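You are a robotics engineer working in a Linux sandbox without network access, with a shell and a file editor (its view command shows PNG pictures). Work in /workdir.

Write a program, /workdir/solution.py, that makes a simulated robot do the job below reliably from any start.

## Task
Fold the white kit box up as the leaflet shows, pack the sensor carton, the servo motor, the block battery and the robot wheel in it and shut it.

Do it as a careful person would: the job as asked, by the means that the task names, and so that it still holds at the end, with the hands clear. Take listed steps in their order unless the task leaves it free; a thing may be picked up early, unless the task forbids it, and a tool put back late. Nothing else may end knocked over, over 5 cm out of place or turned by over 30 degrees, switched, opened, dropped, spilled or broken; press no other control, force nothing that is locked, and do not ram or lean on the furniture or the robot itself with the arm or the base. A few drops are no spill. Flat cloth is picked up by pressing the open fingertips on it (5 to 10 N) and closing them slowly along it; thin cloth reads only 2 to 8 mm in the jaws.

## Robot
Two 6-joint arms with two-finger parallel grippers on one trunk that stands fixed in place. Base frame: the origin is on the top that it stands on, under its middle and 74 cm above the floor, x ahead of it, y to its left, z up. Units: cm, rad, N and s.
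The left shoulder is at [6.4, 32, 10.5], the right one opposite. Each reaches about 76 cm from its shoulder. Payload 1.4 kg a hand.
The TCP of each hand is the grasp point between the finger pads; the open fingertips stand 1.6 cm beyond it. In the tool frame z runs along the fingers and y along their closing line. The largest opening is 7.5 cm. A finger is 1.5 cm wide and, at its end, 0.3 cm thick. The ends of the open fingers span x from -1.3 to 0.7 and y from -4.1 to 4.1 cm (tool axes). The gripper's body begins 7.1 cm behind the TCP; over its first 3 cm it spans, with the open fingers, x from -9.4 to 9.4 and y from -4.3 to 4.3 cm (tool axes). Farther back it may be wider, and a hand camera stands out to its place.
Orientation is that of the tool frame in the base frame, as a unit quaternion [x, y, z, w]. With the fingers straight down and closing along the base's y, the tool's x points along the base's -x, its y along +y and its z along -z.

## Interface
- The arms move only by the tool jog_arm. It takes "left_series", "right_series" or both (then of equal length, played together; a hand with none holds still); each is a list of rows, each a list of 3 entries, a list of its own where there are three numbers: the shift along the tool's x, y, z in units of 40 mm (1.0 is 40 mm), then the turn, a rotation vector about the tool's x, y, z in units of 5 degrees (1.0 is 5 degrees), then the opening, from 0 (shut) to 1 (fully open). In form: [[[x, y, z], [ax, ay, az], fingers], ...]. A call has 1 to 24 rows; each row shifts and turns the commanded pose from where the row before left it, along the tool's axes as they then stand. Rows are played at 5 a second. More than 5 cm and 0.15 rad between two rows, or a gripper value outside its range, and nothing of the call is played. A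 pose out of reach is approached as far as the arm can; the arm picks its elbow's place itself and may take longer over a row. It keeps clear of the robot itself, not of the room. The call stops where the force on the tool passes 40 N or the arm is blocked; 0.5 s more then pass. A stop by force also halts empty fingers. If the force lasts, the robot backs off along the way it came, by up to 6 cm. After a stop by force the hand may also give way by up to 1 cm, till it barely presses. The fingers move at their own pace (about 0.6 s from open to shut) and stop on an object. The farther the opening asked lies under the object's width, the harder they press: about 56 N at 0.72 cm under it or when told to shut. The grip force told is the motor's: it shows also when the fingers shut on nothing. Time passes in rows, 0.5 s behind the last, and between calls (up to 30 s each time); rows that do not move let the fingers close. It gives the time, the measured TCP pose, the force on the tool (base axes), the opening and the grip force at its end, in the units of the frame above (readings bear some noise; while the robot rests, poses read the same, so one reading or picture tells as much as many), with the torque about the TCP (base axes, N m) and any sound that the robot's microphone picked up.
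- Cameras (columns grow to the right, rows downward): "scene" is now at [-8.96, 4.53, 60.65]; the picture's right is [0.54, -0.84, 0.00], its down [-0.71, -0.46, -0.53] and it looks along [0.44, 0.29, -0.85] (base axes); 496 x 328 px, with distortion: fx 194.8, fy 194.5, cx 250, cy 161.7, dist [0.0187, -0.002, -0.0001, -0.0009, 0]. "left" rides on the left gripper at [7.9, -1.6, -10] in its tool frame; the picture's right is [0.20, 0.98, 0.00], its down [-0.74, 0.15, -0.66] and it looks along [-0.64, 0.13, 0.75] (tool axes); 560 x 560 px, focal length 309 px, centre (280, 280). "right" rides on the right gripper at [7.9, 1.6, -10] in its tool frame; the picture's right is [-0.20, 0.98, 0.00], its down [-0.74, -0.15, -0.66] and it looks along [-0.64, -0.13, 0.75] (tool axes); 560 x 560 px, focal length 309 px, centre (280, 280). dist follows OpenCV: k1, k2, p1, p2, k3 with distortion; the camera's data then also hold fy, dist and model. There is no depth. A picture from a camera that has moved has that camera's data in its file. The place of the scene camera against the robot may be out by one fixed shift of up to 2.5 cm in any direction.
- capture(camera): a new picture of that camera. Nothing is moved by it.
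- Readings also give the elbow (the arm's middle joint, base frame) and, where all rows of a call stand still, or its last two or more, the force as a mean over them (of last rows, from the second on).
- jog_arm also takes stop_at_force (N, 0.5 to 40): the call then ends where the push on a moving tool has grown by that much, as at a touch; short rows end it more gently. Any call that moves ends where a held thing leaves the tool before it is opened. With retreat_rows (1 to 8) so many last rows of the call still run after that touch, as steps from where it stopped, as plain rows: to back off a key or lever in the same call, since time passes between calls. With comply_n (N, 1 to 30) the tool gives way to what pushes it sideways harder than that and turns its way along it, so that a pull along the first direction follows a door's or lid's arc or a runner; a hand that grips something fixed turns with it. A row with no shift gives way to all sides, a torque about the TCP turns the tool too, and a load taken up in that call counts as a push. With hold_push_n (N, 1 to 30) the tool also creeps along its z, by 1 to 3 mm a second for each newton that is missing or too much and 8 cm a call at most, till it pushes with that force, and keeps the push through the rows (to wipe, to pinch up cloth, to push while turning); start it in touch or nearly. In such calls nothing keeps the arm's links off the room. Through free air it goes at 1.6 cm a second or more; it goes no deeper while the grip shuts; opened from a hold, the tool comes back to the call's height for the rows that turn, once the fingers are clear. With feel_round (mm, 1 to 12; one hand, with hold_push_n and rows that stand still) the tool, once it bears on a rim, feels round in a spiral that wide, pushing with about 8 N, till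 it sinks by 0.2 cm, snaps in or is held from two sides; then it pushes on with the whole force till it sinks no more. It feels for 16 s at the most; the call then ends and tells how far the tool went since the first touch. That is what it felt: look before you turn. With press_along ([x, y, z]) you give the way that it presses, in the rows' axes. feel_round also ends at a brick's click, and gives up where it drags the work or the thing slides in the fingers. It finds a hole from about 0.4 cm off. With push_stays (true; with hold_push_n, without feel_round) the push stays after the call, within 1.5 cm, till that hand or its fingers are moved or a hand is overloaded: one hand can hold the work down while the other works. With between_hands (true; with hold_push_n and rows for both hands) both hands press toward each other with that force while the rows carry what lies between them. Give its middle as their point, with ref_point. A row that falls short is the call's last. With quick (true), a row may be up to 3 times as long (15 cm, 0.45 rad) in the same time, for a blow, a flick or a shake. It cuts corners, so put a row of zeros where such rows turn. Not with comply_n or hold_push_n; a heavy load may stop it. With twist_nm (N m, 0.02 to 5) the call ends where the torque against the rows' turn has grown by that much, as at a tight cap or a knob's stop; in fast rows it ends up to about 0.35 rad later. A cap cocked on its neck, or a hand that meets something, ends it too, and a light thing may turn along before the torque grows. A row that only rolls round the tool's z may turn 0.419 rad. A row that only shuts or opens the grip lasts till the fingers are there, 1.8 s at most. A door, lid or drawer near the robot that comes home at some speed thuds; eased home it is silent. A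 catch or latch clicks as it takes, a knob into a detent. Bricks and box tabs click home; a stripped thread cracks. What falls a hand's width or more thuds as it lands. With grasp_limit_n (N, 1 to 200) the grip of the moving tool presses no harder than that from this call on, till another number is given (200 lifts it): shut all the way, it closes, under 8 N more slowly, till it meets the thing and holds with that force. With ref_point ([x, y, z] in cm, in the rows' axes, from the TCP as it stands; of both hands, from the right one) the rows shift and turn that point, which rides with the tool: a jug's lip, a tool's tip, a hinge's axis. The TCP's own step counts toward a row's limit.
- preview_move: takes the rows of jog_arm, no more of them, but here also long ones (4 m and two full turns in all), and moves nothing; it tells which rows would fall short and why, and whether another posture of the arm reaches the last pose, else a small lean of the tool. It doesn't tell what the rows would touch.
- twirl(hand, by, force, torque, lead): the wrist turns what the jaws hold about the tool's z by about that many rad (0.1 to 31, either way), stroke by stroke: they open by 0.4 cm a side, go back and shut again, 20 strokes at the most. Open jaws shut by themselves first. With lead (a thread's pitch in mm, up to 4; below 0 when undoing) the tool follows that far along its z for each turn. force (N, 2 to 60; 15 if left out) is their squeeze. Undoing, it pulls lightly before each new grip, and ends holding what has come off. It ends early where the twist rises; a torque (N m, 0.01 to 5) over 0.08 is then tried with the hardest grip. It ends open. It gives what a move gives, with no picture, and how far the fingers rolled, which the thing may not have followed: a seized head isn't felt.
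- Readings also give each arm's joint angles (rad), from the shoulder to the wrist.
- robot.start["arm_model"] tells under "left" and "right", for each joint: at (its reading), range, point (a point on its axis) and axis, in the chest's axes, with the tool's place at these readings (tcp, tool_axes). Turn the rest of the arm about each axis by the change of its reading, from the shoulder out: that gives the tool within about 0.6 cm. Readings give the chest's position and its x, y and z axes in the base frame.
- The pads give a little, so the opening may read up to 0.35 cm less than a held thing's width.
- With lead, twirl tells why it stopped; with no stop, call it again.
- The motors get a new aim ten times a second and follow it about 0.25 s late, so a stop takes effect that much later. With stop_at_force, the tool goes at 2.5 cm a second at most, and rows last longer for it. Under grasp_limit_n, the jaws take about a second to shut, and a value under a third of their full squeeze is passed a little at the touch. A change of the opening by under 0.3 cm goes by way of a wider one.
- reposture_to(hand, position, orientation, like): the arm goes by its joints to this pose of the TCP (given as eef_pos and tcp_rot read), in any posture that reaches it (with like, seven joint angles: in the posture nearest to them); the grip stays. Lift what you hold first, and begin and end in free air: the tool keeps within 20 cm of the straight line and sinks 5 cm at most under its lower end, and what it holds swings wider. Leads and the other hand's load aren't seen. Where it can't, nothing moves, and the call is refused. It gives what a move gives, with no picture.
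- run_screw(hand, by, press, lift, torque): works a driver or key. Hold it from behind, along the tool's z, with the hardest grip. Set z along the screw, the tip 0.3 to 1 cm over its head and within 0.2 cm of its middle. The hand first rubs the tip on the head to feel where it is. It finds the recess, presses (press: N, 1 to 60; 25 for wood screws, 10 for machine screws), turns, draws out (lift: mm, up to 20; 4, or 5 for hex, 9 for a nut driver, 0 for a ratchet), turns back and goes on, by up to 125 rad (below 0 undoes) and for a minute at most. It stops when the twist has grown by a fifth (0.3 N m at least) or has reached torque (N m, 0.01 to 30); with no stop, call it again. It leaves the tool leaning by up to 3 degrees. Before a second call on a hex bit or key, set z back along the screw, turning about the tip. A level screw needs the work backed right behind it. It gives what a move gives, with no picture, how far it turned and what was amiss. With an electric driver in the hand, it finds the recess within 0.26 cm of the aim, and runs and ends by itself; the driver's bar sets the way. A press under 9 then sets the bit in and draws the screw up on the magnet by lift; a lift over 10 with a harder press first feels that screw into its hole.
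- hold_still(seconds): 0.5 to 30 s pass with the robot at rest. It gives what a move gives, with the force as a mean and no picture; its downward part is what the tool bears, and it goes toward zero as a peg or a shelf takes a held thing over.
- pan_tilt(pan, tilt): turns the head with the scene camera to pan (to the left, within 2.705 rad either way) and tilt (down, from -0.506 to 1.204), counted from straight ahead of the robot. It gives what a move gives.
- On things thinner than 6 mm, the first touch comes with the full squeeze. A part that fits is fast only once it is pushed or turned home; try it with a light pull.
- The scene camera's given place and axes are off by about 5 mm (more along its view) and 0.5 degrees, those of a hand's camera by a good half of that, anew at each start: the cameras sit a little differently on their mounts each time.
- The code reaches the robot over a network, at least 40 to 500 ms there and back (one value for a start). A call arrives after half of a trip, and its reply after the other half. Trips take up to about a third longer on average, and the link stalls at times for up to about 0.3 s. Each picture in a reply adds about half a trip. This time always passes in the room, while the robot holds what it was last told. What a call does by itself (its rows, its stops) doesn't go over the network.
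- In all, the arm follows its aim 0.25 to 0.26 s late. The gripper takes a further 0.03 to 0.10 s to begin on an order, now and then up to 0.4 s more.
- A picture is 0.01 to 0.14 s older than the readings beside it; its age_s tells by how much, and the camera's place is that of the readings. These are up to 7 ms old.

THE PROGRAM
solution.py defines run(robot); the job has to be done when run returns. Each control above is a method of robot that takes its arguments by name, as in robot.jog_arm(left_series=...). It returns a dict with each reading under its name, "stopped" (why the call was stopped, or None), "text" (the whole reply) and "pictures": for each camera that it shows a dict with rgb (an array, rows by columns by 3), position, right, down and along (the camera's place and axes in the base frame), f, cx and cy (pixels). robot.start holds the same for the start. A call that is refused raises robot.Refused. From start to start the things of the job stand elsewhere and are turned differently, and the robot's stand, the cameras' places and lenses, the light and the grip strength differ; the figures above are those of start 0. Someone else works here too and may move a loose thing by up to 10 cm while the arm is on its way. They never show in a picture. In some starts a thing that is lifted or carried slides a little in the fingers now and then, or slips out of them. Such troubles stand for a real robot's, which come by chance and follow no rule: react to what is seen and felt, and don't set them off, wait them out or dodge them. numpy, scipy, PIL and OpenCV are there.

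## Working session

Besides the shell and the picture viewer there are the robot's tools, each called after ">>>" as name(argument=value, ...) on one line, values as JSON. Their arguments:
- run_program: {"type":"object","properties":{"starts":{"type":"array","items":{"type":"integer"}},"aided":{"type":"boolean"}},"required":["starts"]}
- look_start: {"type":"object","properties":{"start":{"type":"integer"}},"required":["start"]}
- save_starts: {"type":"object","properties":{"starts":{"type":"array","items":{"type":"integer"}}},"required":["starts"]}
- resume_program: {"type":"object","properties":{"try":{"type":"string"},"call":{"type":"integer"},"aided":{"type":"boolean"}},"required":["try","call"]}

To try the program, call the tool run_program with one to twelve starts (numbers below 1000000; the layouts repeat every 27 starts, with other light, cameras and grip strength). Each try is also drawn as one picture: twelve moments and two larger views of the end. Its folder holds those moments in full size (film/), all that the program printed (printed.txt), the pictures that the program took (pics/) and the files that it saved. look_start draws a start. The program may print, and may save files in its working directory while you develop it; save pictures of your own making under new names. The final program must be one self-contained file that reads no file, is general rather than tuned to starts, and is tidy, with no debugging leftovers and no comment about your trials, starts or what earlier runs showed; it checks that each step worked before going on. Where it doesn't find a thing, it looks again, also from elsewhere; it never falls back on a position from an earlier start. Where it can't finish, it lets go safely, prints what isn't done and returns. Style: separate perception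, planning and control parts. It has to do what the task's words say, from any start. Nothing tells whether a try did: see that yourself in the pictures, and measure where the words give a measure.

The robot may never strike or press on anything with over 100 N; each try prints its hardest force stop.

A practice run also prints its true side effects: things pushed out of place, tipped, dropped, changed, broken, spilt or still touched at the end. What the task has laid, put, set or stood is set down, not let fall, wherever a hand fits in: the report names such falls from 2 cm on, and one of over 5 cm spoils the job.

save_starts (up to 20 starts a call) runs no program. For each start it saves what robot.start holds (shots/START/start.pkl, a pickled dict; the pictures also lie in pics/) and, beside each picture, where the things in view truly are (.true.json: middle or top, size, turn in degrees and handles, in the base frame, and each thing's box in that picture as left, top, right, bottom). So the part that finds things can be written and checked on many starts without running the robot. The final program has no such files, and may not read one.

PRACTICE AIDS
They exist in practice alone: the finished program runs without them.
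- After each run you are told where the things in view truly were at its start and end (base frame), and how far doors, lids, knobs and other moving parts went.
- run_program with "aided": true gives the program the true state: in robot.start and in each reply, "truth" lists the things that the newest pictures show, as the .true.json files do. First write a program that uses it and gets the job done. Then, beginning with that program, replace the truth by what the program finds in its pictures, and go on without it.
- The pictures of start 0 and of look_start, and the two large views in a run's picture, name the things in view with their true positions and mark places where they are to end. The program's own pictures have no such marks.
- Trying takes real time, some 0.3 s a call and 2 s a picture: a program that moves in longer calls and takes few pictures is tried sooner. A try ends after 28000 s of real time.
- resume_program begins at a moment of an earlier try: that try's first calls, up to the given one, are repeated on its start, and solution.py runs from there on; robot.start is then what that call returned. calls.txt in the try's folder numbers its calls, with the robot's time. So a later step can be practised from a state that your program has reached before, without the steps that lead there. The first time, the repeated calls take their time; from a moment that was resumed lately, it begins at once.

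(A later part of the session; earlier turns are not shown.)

>>> run_program(starts=[108,109,111,112,113,115,118,119,121,124,129,133], aided=true)

```text
start 108: the program ran to its end; ended at 1344 s after 731 calls; force stops 1, the hardest at 40 N; side effects: none; picture: runs/050_start108/film.png
truly, at the start (base frame, cm): white kit box middle [24.1, 19.1, 0.2], turned 101.0 degrees; sensor carton middle [23.0, 60.2, 1.3], turned 58.0 degrees; white kit box inside top [23.9, 19.1, 0.3], turned 101.0 degrees; servo motor middle [30.1, 55.0, 1.4], turned 49.0 degrees; block battery middle [24.9, 47.9, 1.3], turned 60.0 degrees; robot wheel middle [18.0, 52.9, 1.3], turned 54.0 degrees; kit tray middle [23.9, 54.0, 0.6], turned 54.0 degrees; white kit box right back ear middle [13.2, 27.6, 0.2], turned to 0.0 degrees (shut 90.0, open 0.0); white kit box right side middle [22.0, 29.4, 0.2], turned to -0.0 degrees (shut 90.0, open 0.0); white kit box right front ear middle [31.0, 31.3, 0.2], turned to -0.0 degrees (shut 90.0, open 0.0); white kit box right lid wing middle [4.7, 24.9, 0.2], turned to 0.0 degrees (shut 90.0, open 0.0); kit box leaflet middle [-21.9, 35.2, 13.3], turned 84.0 degrees; white kit box left front ear middle [35.2, 10.7, 0.2], turned to -0.0 degrees (shut 90.0, open 0.0); white kit box left side middle [26.2, 8.8, 0.2], turned to -0.0 degrees (shut 90.0, open 0.0); white kit box left back ear middle [17.4, 7.1, 0.2], turned to 0.0 degrees (shut 90.0, open 0.0)
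truly, at the end (base frame, cm): white kit box middle [26.2, -8.1, 0.2], turned -1.0 degrees; sensor carton middle [22.8, -10.1, 1.2], turned 2.0 degrees; white kit box inside top [26.2, -8.0, 0.3], turned -1.0 degrees; servo motor middle [22.9, -6.3, 1.3], turned 177.0 degrees; block battery middle [29.2, -10.7, 1.2], turned 173.0 degrees; robot wheel middle [29.6, -7.0, 1.2], turned -144.0 degrees; white kit box wall top middle [26.2, -14.5, 4.9], turned to 83.0 degrees (shut 90.0, open 0.0); white kit box front wall middle [26.2, -14.8, 2.5], turned to 89.4 degrees (shut 90.0, open 0.0); white kit box inner wall middle [26.2, -14.1, 2.6], turned to 96.1 degrees (shut 90.0, open 0.0); white kit box right side middle [34.3, -8.2, 2.5], turned to 91.6 degrees (shut 90.0, open 0.0); white kit box lid flap middle [26.3, -2.8, 16.5], turned to 59.6 degrees (shut 90.0, open 0.0); kit tray middle [24.0, 54.0, 0.6], turned 54.0 degrees; white kit box right lid wing middle [33.7, -1.6, 9.8], turned to 99.8 degrees (shut 90.0, open 0.0); white kit box left side middle [18.2, -8.0, 2.5], turned to 91.6 degrees (shut 90.0, open 0.0); white kit box lid middle [26.3, 0.3, 9.8], turned to 50.7 degrees (shut 90.0, open 0.0); white kit box right back ear middle [31.8, -1.9, 2.4], turned to 89.4 degrees (shut 90.0, open 0.0)
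truly, parts that move: white kit box right back ear turns from 90 (shut) to 0 (open) degrees: 0 at the start, -23 to 172 on the way, 89.4 at the end; white kit box right side turns from 90 (shut) to 0 (open) degrees: -0 at the start, -0 to 144.3 on the way, 91.6 at the end; white kit box right front ear turns from 90 (shut) to 0 (open) degrees: -0 at the start, -23.1 to 172 on the way, 89.6 at the end; white kit box right lid wing turns from 90 (shut) to 0 (open) degrees: 0 at the start, 0 to 167.4 on the way, 99.8 at the end; white kit box left front ear turns from 90 (shut) to 0 (open) degrees: -0 at the start, -13.1 to 172 on the way, 90 at the end; white kit box left side turns from 90 (shut) to 0 (open) degrees: -0 at the start, -0 to 140.8 on the way, 91.6 at the end; white kit box left back ear turns from 90 (shut) to 0 (open) degrees: 0 at the start, -13.1 to 172 on the way, 89.5 at the end; white kit box front wall turns from 90 (shut) to 0 (open) degrees: -0 at the start, -0.2 to 90.7 on the way, 89.4 at the end

start 109: the program ran to its end; ended at 921 s after 506 calls; force stops 4, the hardest at 40 N; side effects: none; picture: runs/050_start109/film.png
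truly, at the start (base frame, cm): white kit box middle [24.1, 22.6, 0.2], turned 145.0 degrees; sensor carton middle [25.9, 61.3, 1.3], turned -22.0 degrees; white kit box inside top [24.0, 22.5, 0.3], turned 145.0 degrees; servo motor middle [22.2, 53.4, 1.4], turned -31.0 degrees; block battery middle [14.2, 57.2, 1.3], turned -20.0 degrees; robot wheel middle [17.9, 64.9, 1.3], turned -26.0 degrees; white kit box left front ear middle [38.0, 24.2, 0.2], turned to -0.0 degrees (shut 90.0, open 0.0); white kit box inner wall middle [32.4, 34.4, 0.2], turned to 0.0 degrees (shut 90.0, open 0.0); white kit box wall top middle [30.8, 32.2, 0.2], turned to -0.0 degrees (shut 90.0, open 0.0); white kit box front wall middle [29.3, 30.0, 0.2], turned to -0.0 degrees (shut 90.0, open 0.0); white kit box left side middle [32.8, 16.6, 0.2], turned to -0.0 degrees (shut 90.0, open 0.0); white kit box left back ear middle [27.6, 9.3, 0.2], turned to 0.0 degrees (shut 90.0, open 0.0); white kit box right side middle [15.5, 28.6, 0.2], turned to -0.0 degrees (shut 90.0, open 0.0); white kit box back wall middle [19.0, 15.2, 0.2], turned to -0.0 degrees (shut 90.0, open 0.0); white kit box right back ear middle [10.4, 21.3, 0.2], turned to 0.0 degrees (shut 90.0, open 0.0); white kit box left lid wing middle [21.7, 2.6, 0.2], turned to 0.0 degrees (shut 90.0, open 0.0)
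truly, at the end (base frame, cm): white kit box middle [21.6, -11.2, 0.2], turned -163.0 degrees; white kit box inside top [21.6, -11.4, 0.3], turned -163.0 degrees; block battery middle [14.2, 57.2, 1.3], turned -20.0 degrees; robot wheel middle [17.9, 64.9, 1.3], turned -26.0 degrees; white kit box lid flap middle [29.1, -35.7, 0.2], turned to 0.0 degrees (shut 90.0, open 0.0); white kit box left lid wing middle [35.9, -25.5, 0.2], turned to 0.4 degrees (shut 90.0, open 0.0); white kit box lid middle [26.7, -28.0, 0.2], turned to -0.0 degrees (shut 90.0, open 0.0); white kit box left back ear middle [29.3, -15.5, 3.1], turned to 89.7 degrees (shut 90.0, open 0.0); white kit box back wall middle [24.2, -19.9, 0.2], turned to 0.0 degrees (shut 90.0, open 0.0); white kit box right lid wing middle [17.8, -31.1, 0.2], turned to 0.4 degrees (shut 90.0, open 0.0); white kit box right back ear middle [17.0, -19.3, 3.4], turned to 88.9 degrees (shut 90.0, open 0.0); white kit box left side middle [29.9, -8.6, 2.4], turned to 75.0 degrees (shut 90.0, open 0.0); white kit box right side middle [12.8, -14.0, 2.3], turned to 65.0 degrees (shut 90.0, open 0.0); white kit box inner wall middle [19.6, -5.0, 6.0], turned to 89.8 degrees (shut 90.0, open 0.0); white kit box left front ear middle [25.4, -3.6, 3.2], turned to 93.6 degrees (shut 90.0, open 0.0); kit tray middle [20.1, 59.3, 0.6], turned -26.0 degrees
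truly, parts that move: white kit box left front ear turns from 90 (shut) to 0 (open) degrees: -0 at the start, -76.2 to 166.4 on the way, 93.6 at the end; white kit box inner wall turns from 90 (shut) to 0 (open) degrees: 0 at the start, -0.1 to 157.4 on the way, 89.8 at the end; white kit box wall top turns from 90 (shut) to 0 (open) degrees: -0 at the start, -12.4 to 17.2 on the way, 1 at the end; white kit box front wall turns from 90 (shut) to 0 (open) degrees: -0 at the start, -0.2 to 119.9 on the way, 67.7 at the end; white kit box left side turns from 90 (shut) to 0 (open) degrees: -0 at the start, -0 to 160.1 on the way, 75 at the end; white kit box left back ear turns from 90 (shut) to 0 (open) degrees: 0 at the start, -76.2 to 172 on the way, 89.7 at the end; white kit box right side turns from 90 (shut) to 0 (open) degrees: -0 at the start, -0 to 135.2 on the way, 65 at the end; white kit box back wall turns from 90 (shut) to 0 (open) degrees: -0 at the start, -0.5 to 0.5 on the way, 0 at the end

start 111: the program ran to its end; ended at 1349 s after 764 calls; force stops 1, the hardest at 40 N; side effects: none; picture: runs/050_start111/film.png
truly, at the start (base frame, cm): white kit box middle [20.3, -14.5, 0.2], turned 73.0 degrees; sensor carton middle [25.5, 5.9, 1.3], turned -153.0 degrees; white kit box inside top [20.2, -14.4, 0.3], turned 73.0 degrees; servo motor middle [22.0, 14.0, 1.4], turned -162.0 degrees; block battery middle [30.1, 17.5, 1.3], turned -151.0 degrees; robot wheel middle [33.5, 9.6, 1.3], turned -157.0 degrees; white kit box inner wall middle [34.0, -18.7, 0.2], turned to 0.0 degrees (shut 90.0, open 0.0); white kit box left front ear middle [26.0, -27.2, 0.2], turned to -0.0 degrees (shut 90.0, open 0.0); white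 kit box wall top middle [31.5, -17.9, 0.2], turned to -0.0 degrees (shut 90.0, open 0.0); white kit box front wall middle [29.0, -17.1, 0.2], turned to -0.0 degrees (shut 90.0, open 0.0); kit tray middle [27.8, 11.7, 0.6], turned -157.0 degrees; white kit box left side middle [17.2, -24.5, 0.2], turned to -0.0 degrees (shut 90.0, open 0.0); white kit box right front ear middle [32.3, -7.2, 0.2], turned to -0.0 degrees (shut 90.0, open 0.0); white kit box right side middle [23.5, -4.4, 0.2], turned to -0.0 degrees (shut 90.0, open 0.0); white kit box left back ear middle [8.7, -21.8, 0.2], turned to 0.0 degrees (shut 90.0, open 0.0); white kit box back wall middle [11.7, -11.8, 0.2], turned to -0.0 degrees (shut 90.0, open 0.0)
truly, at the end (base frame, cm): white kit box middle [26.5, -11.2, 0.2], turned 25.0 degrees; sensor carton middle [24.5, -14.8, 1.2], turned 24.0 degrees; block battery middle [30.8, -12.4, 1.2], turned 22.0 degrees; robot wheel middle [28.6, -7.6, 1.2], turned 90.0 degrees; white kit box wall top middle [29.1, -16.9, 4.9], turned to 78.5 degrees (shut 90.0, open 0.0); white kit box front wall middle [29.3, -17.2, 2.5], turned to 89.5 degrees (shut 90.0, open 0.0); white kit box inner wall middle [29.0, -16.6, 2.7], turned to 100.5 degrees (shut 90.0, open 0.0); white kit box lid flap middle [24.8, -7.7, 16.8], turned to 36.3 degrees (shut 90.0, open 0.0); kit tray middle [31.8, 10.1, 0.6], turned -156.0 degrees; white kit box left side middle [19.0, -14.6, 2.5], turned to 89.2 degrees (shut 90.0, open 0.0); white kit box right side middle [33.9, -7.7, 2.5], turned to 88.9 degrees (shut 90.0, open 0.0); white kit box left lid wing middle [17.2, -9.3, 9.6], turned to 92.5 degrees (shut 90.0, open 0.0); white kit box right lid wing middle [30.7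, -3.0, 9.6], turned to 102.3 degrees (shut 90.0, open 0.0); white kit box lid middle [23.4, -4.5, 9.9], turned to 52.6 degrees (shut 90.0, open 0.0); white kit box left back ear middle [18.7, -7.7, 2.5], turned to 88.6 degrees (shut 90.0, open 0.0); white kit box right back ear middle [28.8, -3.0, 2.5], turned to 88.1 degrees (shut 90.0, open 0.0)
truly, parts that move: white kit box inner wall turns from 90 (shut) to 0 (open) degrees: 0 at the start, 0 to 124.9 on the way, 100.5 at the end; white kit box left front ear turns from 90 (shut) to 0 (open) degrees: -0 at the start, -10.8 to 172 on the way, 89.6 at the end; white kit box wall top turns from 90 (shut) to 0 (open) degrees: -0 at the start, -0.1 to 81.3 on the way, 78.5 at the end; white kit box front wall turns from 90 (shut) to 0 (open) degrees: -0 at the start, -0.2 to 90.7 on the way, 89.5 at the end; white kit box left side turns from 90 (shut) to 0 (open) degrees: -0 at the start, -0 to 139.7 on the way, 89.2 at the end; white kit box right front ear turns from 90 (shut) to 0 (open) degrees: -0 at the start, -9 to 172 on the way, 90 at the end; white kit box right side turns from 90 (shut) to 0 (open) degrees: -0 at the start, -0 to 138.8 on the way, 88.9 at the end; white kit box left back ear turns from 90 (shut) to 0 (open) degrees: 0 at the start, -10.8 to 172 on the way, 88.6 at the end

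start 112: the program ran to its end; ended at 1850 s after 812 calls; force stops 0; side effects: none; picture: runs/050_start112/film.png
truly, at the start (base frame, cm): white kit box middle [23.3, -20.7, 0.2], turned 105.0 degrees; sensor carton middle [29.5, 16.2, 1.3], turned 95.0 degrees; white kit box inside top [23.2, -20.8, 0.3], turned 105.0 degrees; servo motor middle [38.2, 16.4, 1.4], turned 86.0 degrees; block battery middle [38.4, 7.6, 1.3], turned 97.0 degrees; robot wheel middle [29.8, 7.5, 1.3], turned 91.0 degrees; white kit box left front ear middle [35.0, -28.4, 0.2], turned to -0.0 degrees (shut 90.0, open 0.0); white kit box inner wall middle [37.2, -16.9, 0.2], turned to 0.0 degrees (shut 90.0, open 0.0); white kit box wall top middle [34.6, -17.6, 0.2], turned to -0.0 degrees (shut 90.0, open 0.0); white kit box front wall middle [32.0, -18.3, 0.2], turned to -0.0 degrees (shut 90.0, open 0.0); white kit box left side middle [26.1, -30.9, 0.2], turned to -0.0 degrees (shut 90.0, open 0.0); kit tray middle [34.0, 11.9, 0.6], turned 91.0 degrees; white kit box left back ear middle [17.5, -33.2, 0.2], turned to 0.0 degrees (shut 90.0, open 0.0); white kit box right front ear middle [29.4, -8.2, 0.2], turned to -0.0 degrees (shut 90.0, open 0.0); white kit box back wall middle [14.6, -23.1, 0.2], turned to -0.0 degrees (shut 90.0, open 0.0); white kit box right side middle [20.5, -10.6, 0.2], turned to -0.0 degrees (shut 90.0, open 0.0)
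truly, at the end (base frame, cm): white kit box middle [39.3, -6.0, 0.2], turned -180.0 degrees; sensor carton middle [42.6, -4.1, 1.2], turned -1.0 degrees; white kit box inside top [39.3, -6.2, 0.3], turned -180.0 degrees; servo motor middle [42.8, -8.2, 1.3], turned 179.0 degrees; block battery middle [36.0, -3.2, 1.2], turned -1.0 degrees; robot wheel middle [35.5, -7.0, 1.2], turned -133.0 degrees; white kit box lid middle [39.3, -13.9, 9.8], turned to 53.1 degrees (shut 90.0, open 0.0); white kit box lid flap middle [39.3, -10.4, 16.0], turned to 68.0 degrees (shut 90.0, open 0.0); white kit box right lid wing middle [31.9, -12.2, 9.6], turned to 99.8 degrees (shut 90.0, open 0.0); white kit box left lid wing middle [46.6, -12.2, 9.6], turned to 103.1 degrees (shut 90.0, open 0.0); white kit box back wall middle [39.3, -14.1, 2.0], turned to 52.2 degrees (shut 90.0, open 0.0); white kit box right back ear middle [33.9, -12.3, 2.4], turned to 91.0 degrees (shut 90.0, open 0.0); kit tray middle [34.1, 13.4, 0.6], turned 88.0 degrees; white kit box left back ear middle [44.7, -12.3, 2.4], turned to 90.7 degrees (shut 90.0, open 0.0); white kit box right side middle [31.2, -6.1, 2.5], turned to 91.6 degrees (shut 90.0, open 0.0); white kit box left side middle [47.4, -6.0, 2.5], turned to 91.6 degrees (shut 90.0, open 0.0)
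truly, parts that move: white kit box left front ear turns from 90 (shut) to 0 (open) degrees: -0 at the start, -4.8 to 172 on the way, 89.6 at the end; white kit box inner wall turns from 90 (shut) to 0 (open) degrees: 0 at the start, -0.1 to 128.5 on the way, 91.8 at the end; white kit box wall top turns from 90 (shut) to 0 (open) degrees: -0 at the start, -0 to 88.8 on the way, 87.3 at the end; white kit box front wall turns from 90 (shut) to 0 (open) degrees: -0 at the start, -0.1 to 91.4 on the way, 89.4 at the end; white kit box left side turns from 90 (shut) to 0 (open) degrees: -0 at the start, -0 to 136.8 on the way, 91.6 at the end; white kit box left back ear turns from 90 (shut) to 0 (open) degrees: 0 at the start, -4.8 to 172 on the way, 90.7 at the end; white kit box right front ear turns from 90 (shut) to 0 (open) degrees: -0 at the start, -38 to 172 on the way, 89.6 at the end; white kit box back wall turns from 90 (shut) to 0 (open) degrees: -0 at the start, -1.3 to 90.5 on the way, 52.2 at the end

start 113: the program ran to its end; ended at 1467 s after 800 calls; force stops 0; side effects: kit tray was pushed out of place; picture: runs/050_start113/film.png
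truly, at the start (base frame, cm): white kit box middle [24.1, -11.9, 0.2], turned 81.0 degrees; sensor carton middle [30.7, 17.1, 1.3], turned -19.0 degrees; white kit box inside top [23.9, -11.8, 0.3], turned 81.0 degrees; servo motor middle [27.2, 9.1, 1.4], turned -28.0 degrees; block battery middle [19.1, 12.5, 1.3], turned -17.0 degrees; robot wheel middle [22.5, 20.4, 1.3], turned -23.0 degrees; white kit box left front ear middle [31.6, -23.7, 0.2], turned to -0.0 degrees (shut 90.0, open 0.0); white kit box inner wall middle [38.3, -14.1, 0.2], turned to -0.0 degrees (shut 90.0, open 0.0); white kit box wall top middle [35.6, -13.7, 0.2], turned to -0.0 degrees (shut 90.0, open 0.0); white kit box front wall middle [33.0, -13.3, 0.2], turned to -0.0 degrees (shut 90.0, open 0.0); white kit box left side middle [22.4, -22.2, 0.2], turned to -0.0 degrees (shut 90.0, open 0.0); kit tray middle [24.9, 14.8, 0.6], turned -23.0 degrees; white kit box right front ear middle [34.8, -2.9, 0.2], turned to -0.0 degrees (shut 90.0, open 0.0); white kit box left back ear middle [13.6, -20.8, 0.2], turned to 0.0 degrees (shut 90.0, open 0.0); white kit box back wall middle [15.2, -10.5, 0.2], turned to -0.0 degrees (shut 90.0, open 0.0); white kit box right side middle [25.7, -1.5, 0.2], turned to -0.0 degrees (shut 90.0, open 0.0)
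truly, at the end (base frame, cm): white kit box middle [31.5, 1.8, 0.2], turned -14.0 degrees; sensor carton middle [27.1, -0.3, 1.2], turned -16.0 degrees; white kit box inside top [31.6, 2.0, 0.3], turned -14.0 degrees; servo motor middle [28.1, 3.8, 1.3], turned -9.0 degrees; block battery middle [33.7, -2.7, 1.2], turned -17.0 degrees; robot wheel middle [34.4, 1.5, 1.2], turned 14.0 degrees; kit tray middle [25.7, 21.1, 0.6], turned -14.0 degrees; white kit box lid middle [33.4, 8.9, 9.6], turned to 60.2 degrees (shut 90.0, open 0.0); white kit box left lid wing middle [25.9, 9.1, 9.2], turned to 103.6 degrees (shut 90.0, open 0.0); white kit box lid flap middle [32.4, 5.3, 16.4], turned to 34.3 degrees (shut 90.0, open 0.0); white kit box back wall middle [33.6, 9.7, 2.0], turned to 51.0 degrees (shut 90.0, open 0.0); white kit box right lid wing middle [40.0, 5.5, 9.2], turned to 103.6 degrees (shut 90.0, open 0.0); white kit box left back ear middle [27.9, 9.3, 2.4], turned to 89.8 degrees (shut 90.0, open 0.0); white kit box right back ear middle [38.4, 6.6, 2.4], turned to 89.4 degrees (shut 90.0, open 0.0); white kit box wall top middle [29.9, -4.3, 4.9], turned to 78.0 degrees (shut 90.0, open 0.0); white kit box front wall middle [29.9, -4.7, 2.5], turned to 89.5 degrees (shut 90.0, open 0.0)
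truly, parts that move: white kit box left front ear turns from 90 (shut) to 0 (open) degrees: -0 at the start, -2.8 to 172 on the way, 89.6 at the end; white kit box inner wall turns from 90 (shut) to 0 (open) degrees: -0 at the start, -0 to 125.2 on the way, 100.9 at the end; white kit box wall top turns from 90 (shut) to 0 (open) degrees: -0 at the start, -0 to 80.9 on the way, 78 at the end; white kit box front wall turns from 90 (shut) to 0 (open) degrees: -0 at the start, -0.2 to 96.1 on the way, 89.5 at the end; white kit box left side turns from 90 (shut) to 0 (open) degrees: -0 at the start, -0 to 135.8 on the way, 91.6 at the end; white kit box right front ear turns from 90 (shut) to 0 (open) degrees: -0 at the start, -5 to 172 on the way, 89.6 at the end; white kit box left back ear turns from 90 (shut) to 0 (open) degrees: 0 at the start, -2.8 to 172 on the way, 89.8 at the end; white kit box back wall turns from 90 (shut) to 0 (open) degrees: -0 at the start, -0.7 to 90.7 on the way, 51 at the end

start 115: the program ran to its end; ended at 1673 s after 844 calls; force stops 0; side effects: none; picture: runs/050_start115/film.png
truly, at the start (base frame, cm): white kit box middle [17.5, -12.4, 0.2], turned 1.0 degrees; sensor carton middle [19.1, -54.8, 1.3], turned 58.0 degrees; white kit box inside top [17.5, -12.3, 0.3], turned 1.0 degrees; servo motor middle [26.2, -59.9, 1.4], turned 49.0 degrees; block battery middle [21.0, -67.1, 1.3], turned 60.0 degrees; robot wheel middle [14.1, -62.0, 1.3], turned 54.0 degrees; kit box leaflet middle [51.4, -22.1, 13.3], turned -102.0 degrees; white kit box right front ear middle [28.2, -21.4, 0.2], turned to -0.0 degrees (shut 90.0, open 0.0); white kit box right side middle [28.0, -12.2, 0.2], turned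 to -0.0 degrees (shut 90.0, open 0.0); white kit box front wall middle [17.7, -21.5, 0.2], turned to -0.0 degrees (shut 90.0, open 0.0); white kit box wall top middle [17.8, -24.2, 0.2], turned to -0.0 degrees (shut 90.0, open 0.0); white kit box inner wall middle [17.8, -26.8, 0.2], turned to 0.0 degrees (shut 90.0, open 0.0); white kit box right back ear middle [27.8, -3.2, 0.2], turned to 0.0 degrees (shut 90.0, open 0.0); white kit box right lid wing middle [26.5, 5.6, 0.2], turned to 0.0 degrees (shut 90.0, open 0.0); white kit box lid flap middle [16.9, 13.1, 0.2], turned to 0.0 degrees (shut 90.0, open 0.0); white kit box back wall middle [17.3, -3.4, 0.2], turned to -0.0 degrees (shut 90.0, open 0.0)
truly, at the end (base frame, cm): kit box leaflet middle [51.4, -22.1, 13.3], turned -102.0 degrees; white kit box back wall middle [29.1, 11.2, 2.5], turned to 87.5 degrees (shut 90.0, open 0.0); white kit box left back ear middle [23.6, 11.4, 2.4], turned to 89.5 degrees (shut 90.0, open 0.0); white kit box lid middle [28.4, 5.2, 4.5], turned to 95.5 degrees (shut 90.0, open 0.0); white kit box right side middle [36.3, 3.6, 2.5], turned to 91.6 degrees (shut 90.0, open 0.0); white kit box left lid wing middle [20.9, 5.8, 2.8], turned to 95.1 degrees (shut 90.0, open 0.0); white kit box left side middle [20.2, 5.4, 2.5], turned to 91.0 degrees (shut 90.0, open 0.0); white kit box wall top middle [27.6, -1.9, 4.9], turned to 83.2 degrees (shut 90.0, open 0.0); white kit box front wall middle [27.6, -2.2, 2.5], turned to 89.4 degrees (shut 90.0, open 0.0); white kit box inner wall middle [27.6, -1.5, 2.6], turned to 95.8 degrees (shut 90.0, open 0.0); kit tray middle [20.1, -60.6, 0.6], turned 54.0 degrees
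truly, parts that move: white kit box right front ear turns from 90 (shut) to 0 (open) degrees: -0 at the start, -8.4 to 172 on the way, 89.6 at the end; white kit box right side turns from 90 (shut) to 0 (open) degrees: -0 at the start, -0 to 138.5 on the way, 91.6 at the end; white kit box front wall turns from 90 (shut) to 0 (open) degrees: -0 at the start, -0.2 to 90.7 on the way, 89.4 at the end; white kit box wall top turns from 90 (shut) to 0 (open) degrees: -0 at the start, -0 to 86.5 on the way, 83.2 at the end; white kit box inner wall turns from 90 (shut) to 0 (open) degrees: 0 at the start, -0.1 to 123.6 on the way, 95.8 at the end; white kit box right back ear turns from 90 (shut) to 0 (open) degrees: 0 at the start, -8.4 to 172 on the way, 89.4 at the end; white kit box right lid wing turns from 90 (shut) to 0 (open) degrees: 0 at the start, 0 to 161.7 on the way, 96.3 at the end; white kit box lid flap turns from 90 (shut) to 0 (open) degrees: 0 at the start, 0 to 107.9 on the way, 84.1 at the end

start 118: the program ran to its end; ended at 343 s after 203 calls; force stops 0; side effects: none; picture: runs/050_start118/film.png
truly, at the start (base frame, cm): white kit box middle [27.9, -19.7, 0.2], turned 134.0 degrees; sensor carton middle [36.2, 25.7, 1.3], turned -61.0 degrees; white kit box inside top [27.8, -19.9, 0.3], turned 134.0 degrees; servo motor middle [28.3, 22.0, 1.4], turned -70.0 degrees; block battery middle [24.5, 30.0, 1.3], turned -59.0 degrees; robot wheel middle [32.3, 33.6, 1.3], turned -65.0 degrees; white kit box left side middle [35.2, -27.3, 0.2], turned to -0.0 degrees (shut 90.0, open 0.0); white kit box left front ear middle [41.8, -20.9, 0.2], turned to -0.0 degrees (shut 90.0, open 0.0); kit tray middle [30.4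, 27.9, 0.6], turned -65.0 degrees; white kit box left back ear middle [28.7, -33.5, 0.2], turned to 0.0 degrees (shut 90.0, open 0.0); white kit box front wall middle [34.4, -13.5, 0.2], turned to -0.0 degrees (shut 90.0, open 0.0); white kit box wall top middle [36.3, -11.6, 0.2], turned to -0.0 degrees (shut 90.0, open 0.0); white kit box back wall middle [21.4, -26.0, 0.2], turned to -0.0 degrees (shut 90.0, open 0.0); white kit box inner wall middle [38.2, -9.8, 0.2], turned to 0.0 degrees (shut 90.0, open 0.0); white kit box left lid wing middle [21.6, -38.9, 0.2], turned to 0.0 degrees (shut 90.0, open 0.0); white kit box lid middle [15.3, -31.9, 0.2], turned to -0.0 degrees (shut 90.0, open 0.0)
truly, at the end (base frame, cm): white kit box middle [24.7, -4.1, 0.2], turned 120.0 degrees; sensor carton middle [36.2, 25.7, 1.3], turned -61.0 degrees; white kit box inside top [24.6, -4.2, 0.3], turned 120.0 degrees; servo motor middle [28.3, 22.0, 1.4], turned -70.0 degrees; block battery middle [24.5, 30.0, 1.3], turned -59.0 degrees; robot wheel middle [32.3, 33.6, 1.3], turned -65.0 degrees; kit tray middle [30.4, 27.9, 0.6], turned -65.0 degrees; white kit box left back ear middle [21.3, -16.0, 2.5], turned to -1.2 degrees (shut 90.0, open 0.0); white kit box left side middle [29.0, -11.5, 2.5], turned to 80.2 degrees (shut 90.0, open 0.0); white kit box right front ear middle [27.2, 8.9, 2.5], turned to -38.5 degrees (shut 90.0, open 0.0); white kit box left front ear middle [37.0, -6.9, 2.5], turned to -1.1 degrees (shut 90.0, open 0.0); white kit box left lid wing middle [14.1, -21.2, 0.2], turned to 0.0 degrees (shut 90.0, open 0.0); white kit box inner wall middle [37.1, 3.1, 0.7], turned to 11.8 degrees (shut 90.0, open 0.0); white kit box back wall middle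 [16.9, -8.6, 0.2], turned to -0.0 degrees (shut 90.0, open 0.0); white kit box wall top middle [34.9, 1.8, 0.2], turned to 0.9 degrees (shut 90.0, open 0.0); white kit box right side middle [20.6, 3.0, 2.5], turned to 89.0 degrees (shut 90.0, open 0.0)
truly, parts that move: white kit box left side turns from 90 (shut) to 0 (open) degrees: -0 at the start, -0 to 141.2 on the way, 80.2 at the end; white kit box left front ear turns from 90 (shut) to 0 (open) degrees: -0 at the start, -14.1 to 0.1 on the way, -1.1 at the end; white kit box left back ear turns from 90 (shut) to 0 (open) degrees: 0 at the start, -14.1 to 0.2 on the way, -1.2 at the end; white kit box front wall turns from 90 (shut) to 0 (open) degrees: -0 at the start, -0.2 to 0.4 on the way, 0.2 at the end; white kit box wall top turns from 90 (shut) to 0 (open) degrees: -0 at the start, -0 to 11.7 on the way, 0.9 at the end; white kit box back wall turns from 90 (shut) to 0 (open) degrees: -0 at the start, -0.1 to 0.2 on the way, -0 at the end; white kit box inner wall turns from 90 (shut) to 0 (open) degrees: 0 at the start, 0 to 35.2 on the way, 11.8 at the end; white kit box left lid wing turns from 90 (shut) to 0 (open) degrees: 0 at the start, 0 to 0 on the way, 0 at the end

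start 119: the program ran to its end; ended at 1401 s after 773 calls; force stops 0; side effects: none; picture: runs/050_start119/film.png
truly, at the start (base frame, cm): white kit box middle [20.4, -8.3, 0.2], turned -25.0 degrees; sensor carton middle [14.7, -60.8, 1.3], turned -174.0 degrees; white kit box inside top [20.4, -8.1, 0.3], turned -25.0 degrees; servo motor middle [14.4, -52.1, 1.4], turned 177.0 degrees; block battery middle [23.3, -51.8, 1.3], turned -172.0 degrees; robot wheel middle [23.5, -60.4, 1.3], turned -178.0 degrees; kit box leaflet middle [52.6, -17.5, 13.3], turned -83.0 degrees; white kit box right front ear middle [26.0, -21.1, 0.2], turned to -0.0 degrees (shut 90.0, open 0.0); white kit box lid flap middle [31.2, 14.9, 0.2], turned to 0.0 degrees (shut 90.0, open 0.0); white kit box right side middle [29.9, -12.7, 0.2], turned to -0.0 degrees (shut 90.0, open 0.0); white kit box lid middle [27.8, 7.6, 0.2], turned to -0.0 degrees (shut 90.0, open 0.0); white kit box right lid wing middle [36.5, 3.9, 0.2], turned to 0.0 degrees (shut 90.0, open 0.0); white kit box right back ear middle [33.7, -4.6, 0.2], turned to 0.0 degrees (shut 90.0, open 0.0); white kit box wall top middle [15.4, -18.9, 0.2], turned to -0.0 degrees (shut 90.0, open 0.0); white kit box front wall middle [16.5, -16.5, 0.2], turned to -0.0 degrees (shut 90.0, open 0.0); white kit box left lid wing middle [19.3, 11.9, 0.2], turned to 0.0 degrees (shut 90.0, open 0.0)
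truly, at the end (base frame, cm): white kit box middle [24.6, -2.3, 0.2], turned -40.0 degrees; sensor carton middle [19.3, -3.0, 1.2], turned -40.0 degrees; white kit box inside top [24.7, -2.2, 0.3], turned -40.0 degrees; servo motor middle [21.9, 0.6, 1.3], turned -39.0 degrees; block battery middle [23.9, -7.2, 1.2], turned -41.0 degrees; robot wheel middle [26.9, -3.8, 1.2], turned 9.0 degrees; kit box leaflet middle [52.6, -17.5, 13.3], turned -83.0 degrees; white kit box left lid wing middle [24.0, 8.2, 9.8], turned to 103.4 degrees (shut 90.0, open 0.0); white kit box lid flap middle [29.5, 3.4, 17.1], turned to 37.8 degrees (shut 90.0, open 0.0); white kit box lid middle [30.7, 4.8, 9.6], turned to 49.9 degrees (shut 90.0, open 0.0); white kit box right side middle [30.7, -7.6, 2.5], turned to 91.6 degrees (shut 90.0, open 0.0); white kit box wall top middle [20.5, -7.2, 4.9], turned to 79.3 degrees (shut 90.0, open 0.0); white kit box right lid wing middle [35.1, -1.2, 9.8], turned to 103.4 degrees (shut 90.0, open 0.0); white kit box left back ear middle [24.6, 6.1, 2.4], turned to 88.1 degrees (shut 90.0, open 0.0); white kit box back wall middle [30.0, 4.0, 1.8], turned to 45.3 degrees (shut 90.0, open 0.0); white kit box front wall middle [20.3, -7.4, 2.5], turned to 89.5 degrees (shut 90.0, open 0.0)
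truly, parts that move: white kit box right front ear turns from 90 (shut) to 0 (open) degrees: -0 at the start, -26.4 to 172 on the way, 89.6 at the end; white kit box lid flap turns from 90 (shut) to 0 (open) degrees: 0 at the start, 0 to 103.6 on the way, 37.8 at the end; white kit box right side turns from 90 (shut) to 0 (open) degrees: -0 at the start, -0 to 145.5 on the way, 91.6 at the end; white kit box lid turns from 90 (shut) to 0 (open) degrees: -0 at the start, -0.3 to 95.8 on the way, 49.9 at the end; white kit box right lid wing turns from 90 (shut) to 0 (open) degrees: 0 at the start, 0 to 172 on the way, 103.4 at the end; white kit box right back ear turns from 90 (shut) to 0 (open) degrees: 0 at the start, -26.4 to 172 on the way, 88.1 at the end; white kit box wall top turns from 90 (shut) to 0 (open) degrees: -0 at the start, -0 to 83.5 on the way, 79.3 at the end; white kit box front wall turns from 90 (shut) to 0 (open) degrees: -0 at the start, -0.2 to 90.7 on the way, 89.5 at the end

start 121: the program ran to its end; ended at 916 s after 435 calls; force stops 0; side effects: none; picture: runs/050_start121/film.png
truly, at the start (base frame, cm): white kit box middle [24.9, 15.0, 0.2], turned 58.0 degrees; sensor carton middle [19.0, 45.7, 1.3], turned 175.0 degrees; white kit box inside top [24.7, 15.1, 0.3], turned 58.0 degrees; servo motor middle [20.3, 54.4, 1.4], turned 166.0 degrees; block battery middle [29.1, 53.1, 1.3], turned 177.0 degrees; robot wheel middle [27.7, 44.6, 1.3], turned 171.0 degrees; kit tray middle [24.0, 49.4, 0.6], turned 171.0 degrees; white kit box right lid wing middle [14.7, 32.4, 0.2], turned to 0.0 degrees (shut 90.0, open 0.0); white kit box right back ear middle [22.8, 28.6, 0.2], turned to 0.0 degrees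 (shut 90.0, open 0.0); white kit box lid flap middle [3.2, 28.5, 0.2], turned to 0.0 degrees (shut 90.0, open 0.0); white kit box lid middle [10.0, 24.2, 0.2], turned to -0.0 degrees (shut 90.0, open 0.0); white kit box left front ear middle [27.2, 1.2, 0.2], turned to -0.0 degrees (shut 90.0, open 0.0); white kit box right side middle [30.4, 23.9, 0.2], turned to -0.0 degrees (shut 90.0, open 0.0); white kit box back wall middle [17.2, 19.7, 0.2], turned to -0.0 degrees (shut 90.0, open 0.0); white kit box inner wall middle [37.1, 7.4, 0.2], turned to 0.0 degrees (shut 90.0, open 0.0); white kit box wall top middle [34.8, 8.8, 0.2], turned to -0.0 degrees (shut 90.0, open 0.0)
truly, at the end (base frame, cm): white kit box middle [18.8, 7.0, 0.2], turned -22.0 degrees; white kit box inside top [18.9, 7.2, 0.3], turned -22.0 degrees; robot wheel middle [27.7, 44.6, 1.3], turned 171.0 degrees; white kit box lid flap middle [28.4, 30.7, 0.2], turned to 0.0 degrees (shut 90.0, open 0.0); white kit box right lid wing middle [34.3, 20.0, 0.2], turned to 0.3 degrees (shut 90.0, open 0.0); white kit box lid middle [25.4, 23.3, 0.2], turned to -0.0 degrees (shut 90.0, open 0.0); white kit box left lid wing middle [16.8, 27.1, 0.2], turned to 0.3 degrees (shut 90.0, open 0.0); kit tray middle [24.0, 49.4, 0.6], turned 171.0 degrees; white kit box right back ear middle [27.2, 10.5, 3.2], turned to 88.8 degrees (shut 90.0, open 0.0); white kit box back wall middle [22.2, 15.4, 0.2], turned to 0.0 degrees (shut 90.0, open 0.0); white kit box left back ear middle [15.9, 15.0, 2.7], turned to 89.1 degrees (shut 90.0, open 0.0); white kit box right side middle [27.1, 3.7, 2.4], turned to 71.0 degrees (shut 90.0, open 0.0); white kit box left side middle [11.1, 10.1, 2.5], turned to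 85.3 degrees (shut 90.0, open 0.0); white kit box right front ear middle [22.0, -2.7, 3.2], turned to 58.4 degrees (shut 90.0, open 0.0); white kit box inner wall middle [14.5, -3.8, 4.7], turned to 60.0 degrees (shut 90.0, open 0.0); white kit box wall top middle [14.6, -3.5, 2.2], turned to 5.0 degrees (shut 90.0, open 0.0)
truly, parts that move: white kit box right lid wing turns from 90 (shut) to 0 (open) degrees: 0 at the start, 0 to 0.4 on the way, 0.3 at the end; white kit box right back ear turns from 90 (shut) to 0 (open) degrees: 0 at the start, -0.1 to 172 on the way, 88.8 at the end; white kit box lid flap turns from 90 (shut) to 0 (open) degrees: 0 at the start, 0 to 0 on the way, 0 at the end; white kit box lid turns from 90 (shut) to 0 (open) degrees: -0 at the start, -0.2 to 0.2 on the way, -0 at the end; white kit box left front ear turns from 90 (shut) to 0 (open) degrees: -0 at the start, -20.4 to 171.9 on the way, 89 at the end; white kit box right side turns from 90 (shut) to 0 (open) degrees: -0 at the start, -0 to 133.2 on the way, 71 at the end; white kit box back wall turns from 90 (shut) to 0 (open) degrees: -0 at the start, -0.6 to 0.2 on the way, 0 at the end; white kit box inner wall turns from 90 (shut) to 0 (open) degrees: 0 at the start, 0 to 117 on the way, 60 at the end

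start 124: the program ran to its end; ended at 1639 s after 793 calls; force stops 0; side effects: none; picture: runs/050_start124/film.png
truly, at the start (base frame, cm): white kit box middle [18.5, -14.3, 0.2], turned 15.0 degrees; sensor carton middle [23.4, -50.5, 1.3], turned 40.0 degrees; white kit box inside top [18.5, -14.1, 0.3], turned 15.0 degrees; servo motor middle [28.6, -57.5, 1.4], turned 31.0 degrees; block battery middle [21.5, -62.8, 1.3], turned 42.0 degrees; robot wheel middle [16.4, -55.8, 1.3], turned 36.0 degrees; white kit box right front ear middle [31.0, -20.5, 0.2], turned to -0.0 degrees (shut 90.0, open 0.0); white kit box inner wall middle [22.2, -28.1, 0.2], turned to 0.0 degrees (shut 90.0, open 0.0); white kit box wall top middle [21.5, -25.6, 0.2], turned to -0.0 degrees (shut 90.0, open 0.0); white kit box front wall middle [20.8, -23.0, 0.2], turned to -0.0 degrees (shut 90.0, open 0.0); white kit box right side middle [28.7, -11.6, 0.2], turned to -0.0 degrees (shut 90.0, open 0.0); kit box leaflet middle [54.9, -9.7, 13.3], turned -78.0 degrees; white kit box right lid wing middle [23.1, 5.4, 0.2], turned to 0.0 degrees (shut 90.0, open 0.0); white kit box left front ear middle [10.7, -25.9, 0.2], turned to -0.0 degrees (shut 90.0, open 0.0); white kit box right back ear middle [26.4, -2.9, 0.2], turned to 0.0 degrees (shut 90.0, open 0.0); kit tray middle [22.4, -56.6, 0.6], turned 36.0 degrees
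truly, at the end (base frame, cm): white kit box middle [26.9, -3.4, 0.2], turned -6.0 degrees; sensor carton middle [23.1, -6.5, 1.2], turned 175.0 degrees; white kit box inside top [26.9, -3.2, 0.3], turned -6.0 degrees; servo motor middle [23.4, -2.2, 1.3], turned 4.0 degrees; block battery middle [29.5, -6.9, 1.2], turned 173.0 degrees; robot wheel middle [29.8, -3.1, 1.2], turned -149.0 degrees; white kit box lid flap middle [27.9, 6.1, 14.9], turned to 81.0 degrees (shut 90.0, open 0.0); white kit box lid middle [28.0, 7.7, 8.4], turned to 61.6 degrees (shut 90.0, open 0.0); white kit box wall top middle [26.2, -9.7, 4.9], turned to 82.3 degrees (shut 90.0, open 0.0); white kit box right lid wing middle [35.1, 5.3, 8.7], turned to 103.1 degrees (shut 90.0, open 0.0); white kit box front wall middle [26.2, -10.0, 2.5], turned to 89.4 degrees (shut 90.0, open 0.0); white kit box inner wall middle [26.3, -9.3, 2.6], turned to 96.8 degrees (shut 90.0, open 0.0); white kit box left lid wing middle [20.6, 6.8, 8.7], turned to 103.3 degrees (shut 90.0, open 0.0); kit box leaflet middle [54.9, -9.7, 13.3], turned -78.0 degrees; white kit box right side middle [34.9, -4.2, 2.5], turned to 91.6 degrees (shut 90.0, open 0.0); white kit box back wall middle [27.8, 5.4, 1.2], turned to 26.1 degrees (shut 90.0, open 0.0)
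truly, parts that move: white kit box right front ear turns from 90 (shut) to 0 (open) degrees: -0 at the start, -22.6 to 172 on the way, 89.6 at the end; white kit box inner wall turns from 90 (shut) to 0 (open) degrees: 0 at the start, -0.2 to 126.3 on the way, 96.8 at the end; white kit box wall top turns from 90 (shut) to 0 (open) degrees: -0 at the start, -0 to 86.9 on the way, 82.3 at the end; white kit box front wall turns from 90 (shut) to 0 (open) degrees: -0 at the start, -0.2 to 90.7 on the way, 89.4 at the end; white kit box right side turns from 90 (shut) to 0 (open) degrees: -0 at the start, -0 to 144.2 on the way, 91.6 at the end; white kit box right lid wing turns from 90 (shut) to 0 (open) degrees: 0 at the start, 0 to 172 on the way, 103.1 at the end; white kit box left front ear turns from 90 (shut) to 0 (open) degrees: -0 at the start, -2.2 to 172 on the way, 89.6 at the end; white kit box right back ear turns from 90 (shut) to 0 (open) degrees: 0 at the start, -22.6 to 172 on the way, 89.9 at the end

start 129: the program ran to its end; ended at 1477 s after 742 calls; force stops 1, the hardest at 40 N; side effects: none; picture: runs/050_start129/film.png
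truly, at the start (base frame, cm): white kit box middle [29.3, -23.4, 0.2], turned 171.0 degrees; sensor carton middle [35.4, 18.5, 1.3], turned -82.0 degrees; white kit box inside top [29.3, -23.6, 0.3], turned 171.0 degrees; servo motor middle [26.6, 17.9, 1.4], turned -91.0 degrees; block battery middle [26.0, 26.7, 1.3], turned -80.0 degrees; robot wheel middle [34.6, 27.2, 1.3], turned -86.0 degrees; white kit box left side middle [39.7, -25.0, 0.2], turned to -0.0 degrees (shut 90.0, open 0.0); white kit box left back ear middle [38.3, -33.9, 0.2], turned to 0.0 degrees (shut 90.0, open 0.0); kit tray middle [30.7, 22.6, 0.6], turned -86.0 degrees; white kit box back wall middle [27.9, -32.3, 0.2], turned to -0.0 degrees (shut 90.0, open 0.0); white kit box left front ear middle [41.1, -15.9, 0.2], turned to -0.0 degrees (shut 90.0, open 0.0); white kit box left lid wing middle [35.9, -42.5, 0.2], turned to 0.0 degrees (shut 90.0, open 0.0); white kit box front wall middle [30.7, -14.5, 0.2], turned to -0.0 degrees (shut 90.0, open 0.0); white kit box lid middle [26.6, -40.7, 0.2], turned to -0.0 degrees (shut 90.0, open 0.0); white kit box wall top middle [31.1, -11.8, 0.2], turned to -0.0 degrees (shut 90.0, open 0.0); white kit box inner wall middle [31.5, -9.2, 0.2], turned to 0.0 degrees (shut 90.0, open 0.0)
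truly, at the end (base frame, cm): white kit box middle [27.5, -7.2, 0.2], turned 179.0 degrees; sensor carton middle [30.9, -4.9, 1.2], turned -180.0 degrees; white kit box inside top [27.5, -7.4, 0.3], turned 179.0 degrees; servo motor middle [30.7, -9.4, 1.3], turned 175.0 degrees; block battery middle [24.2, -3.4, 1.2], turned 177.0 degrees; robot wheel middle [24.4, -8.4, 1.2], turned -146.0 degrees; white kit box left lid wing middle [34.6, -14.2, 9.7], turned to 101.6 degrees (shut 90.0, open 0.0); white kit box lid middle [27.3, -15.8, 9.7], turned to 52.7 degrees (shut 90.0, open 0.0); white kit box lid flap middle [27.3, -12.9, 16.6], turned to 51.2 degrees (shut 90.0, open 0.0); kit tray middle [30.7, 22.6, 0.6], turned -86.0 degrees; white kit box left back ear middle [32.7, -13.7, 2.4], turned to 89.5 degrees (shut 90.0, open 0.0); white kit box back wall middle [27.3, -15.4, 1.9], turned to 48.7 degrees (shut 90.0, open 0.0); white kit box right lid wing middle [19.9, -13.9, 9.7], turned to 100.8 degrees (shut 90.0, open 0.0); white kit box right back ear middle [21.9, -13.4, 2.4], turned to 90.3 degrees (shut 90.0, open 0.0); white kit box left side middle [35.5, -7.4, 2.5], turned to 91.6 degrees (shut 90.0, open 0.0); white kit box right side middle [19.4, -7.0, 2.5], turned to 91.6 degrees (shut 90.0, open 0.0)
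truly, parts that move: white kit box left side turns from 90 (shut) to 0 (open) degrees: -0 at the start, -0 to 137.7 on the way, 91.6 at the end; white kit box left back ear turns from 90 (shut) to 0 (open) degrees: 0 at the start, -6.7 to 172 on the way, 89.5 at the end; white kit box back wall turns from 90 (shut) to 0 (open) degrees: -0 at the start, -0.5 to 90.7 on the way, 48.7 at the end; white kit box left front ear turns from 90 (shut) to 0 (open) degrees: -0 at the start, -6.7 to 172 on the way, 89.6 at the end; white kit box left lid wing turns from 90 (shut) to 0 (open) degrees: 0 at the start, 0 to 168.5 on the way, 101.6 at the end; white kit box front wall turns from 90 (shut) to 0 (open) degrees: -0 at the start, -0.2 to 90.7 on the way, 89.4 at the end; white kit box lid turns from 90 (shut) to 0 (open) degrees: -0 at the start, -1 to 91.6 on the way, 52.7 at the end; white kit box wall top turns from 90 (shut) to 0 (open) degrees: -0 at the start, -0 to 88.1 on the way, 84.8 at the end

start 133: the program ran to its end; ended at 1963 s after 922 calls; force stops 0; side effects: kit box lid is still touched; kit box right dust is still touched; picture: runs/050_start133/film.png
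truly, at the start (base frame, cm): white kit box middle [16.9, -19.2, 0.2], turned 44.0 degrees; sensor carton middle [44.7, 3.9, 1.3], turned -67.0 degrees; white kit box inside top [16.8, -19.1, 0.3], turned 44.0 degrees; servo motor middle [36.4, 1.1, 1.4], turned -76.0 degrees; block battery middle [33.5, 9.4, 1.3], turned -65.0 degrees; robot wheel middle [41.6, 12.2, 1.3], turned -71.0 degrees; white kit box inner wall middle [27.0, -29.5, 0.2], turned to -0.0 degrees (shut 90.0, open 0.0); white kit box right front ear middle [30.9, -18.4, 0.2], turned to -0.0 degrees (shut 90.0, open 0.0); white kit box wall top middle [25.1, -27.6, 0.2], turned to -0.0 degrees (shut 90.0, open 0.0); kit tray middle [39.1, 6.6, 0.6], turned -71.0 degrees; white kit box front wall middle [23.2, -25.6, 0.2], turned to -0.0 degrees (shut 90.0, open 0.0); white kit box right side middle [24.4, -11.8, 0.2], turned to -0.0 degrees (shut 90.0, open 0.0); white kit box left front ear middle [15.9, -33.1, 0.2], turned to -0.0 degrees (shut 90.0, open 0.0); white kit box left side middle [9.4, -26.6, 0.2], turned to -0.0 degrees (shut 90.0, open 0.0); white kit box right back ear middle [18.1, -5.4, 0.2], turned to 0.0 degrees (shut 90.0, open 0.0); white kit box back wall middle [10.6, -12.7, 0.2], turned to -0.0 degrees (shut 90.0, open 0.0)
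truly, at the end (base frame, cm): white kit box middle [16.3, -6.9, 0.2], turned 113.0 degrees; sensor carton middle [44.7, 3.9, 1.3], turned -67.0 degrees; white kit box inside top [16.2, -7.0, 0.3], turned 113.0 degrees; servo motor middle [36.4, 1.1, 1.4], turned -76.0 degrees; block battery middle [33.5, 9.4, 1.3], turned -65.0 degrees; robot wheel middle [41.6, 12.2, 1.3], turned -71.0 degrees; white kit box left side middle [19.6, -14.4, 2.5], turned to 89.2 degrees (shut 90.0, open 0.0); white kit box left lid wing middle [7.9, -18.9, 8.4], turned to 91.8 degrees (shut 90.0, open 0.0); kit tray middle [39.1, 6.6, 0.6], turned -71.0 degrees; white kit box left back ear middle [12.7, -14.5, 2.5], turned to 90.7 degrees (shut 90.0, open 0.0); white kit box wall top middle [22.2, -4.4, 4.9], turned to 83.2 degrees (shut 90.0, open 0.0); white kit box inner wall middle [21.8, -4.6, 2.6], turned to 95.8 degrees (shut 90.0, open 0.0); white kit box front wall middle [22.5, -4.3, 2.5], turned to 89.4 degrees (shut 90.0, open 0.0); white kit box lid flap middle [1.6, -13.3, 14.6], turned to 46.9 degrees (shut 90.0, open 0.0); white kit box lid middle [3.6, -12.4, 7.4], turned to 40.7 degrees (shut 90.0, open 0.0); white kit box back wall middle [8.2, -10.4, 1.0], turned to 21.9 degrees (shut 90.0, open 0.0)
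truly, parts that move: white kit box inner wall turns from 90 (shut) to 0 (open) degrees: -0 at the start, -0.1 to 128.8 on the way, 95.8 at the end; white kit box right front ear turns from 90 (shut) to 0 (open) degrees: -0 at the start, -44.8 to 172 on the way, 89.6 at the end; white kit box wall top turns from 90 (shut) to 0 (open) degrees: -0 at the start, -0 to 87.1 on the way, 83.2 at the end; white kit box front wall turns from 90 (shut) to 0 (open) degrees: -0 at the start, -0.2 to 90.7 on the way, 89.4 at the end; white kit box right side turns from 90 (shut) to 0 (open) degrees: -0 at the start, -0 to 150.7 on the way, 91.4 at the end; white kit box left front ear turns from 90 (shut) to 0 (open) degrees: -0 at the start, -2.3 to 172 on the way, 89.6 at the end; white kit box left side turns from 90 (shut) to 0 (open) degrees: -0 at the start, -0 to 135.5 on the way, 89.2 at the end; white kit box right back ear turns from 90 (shut) to 0 (open) degrees: 0 at the start, -54.8 to 171.9 on the way, 88.1 at the end
```

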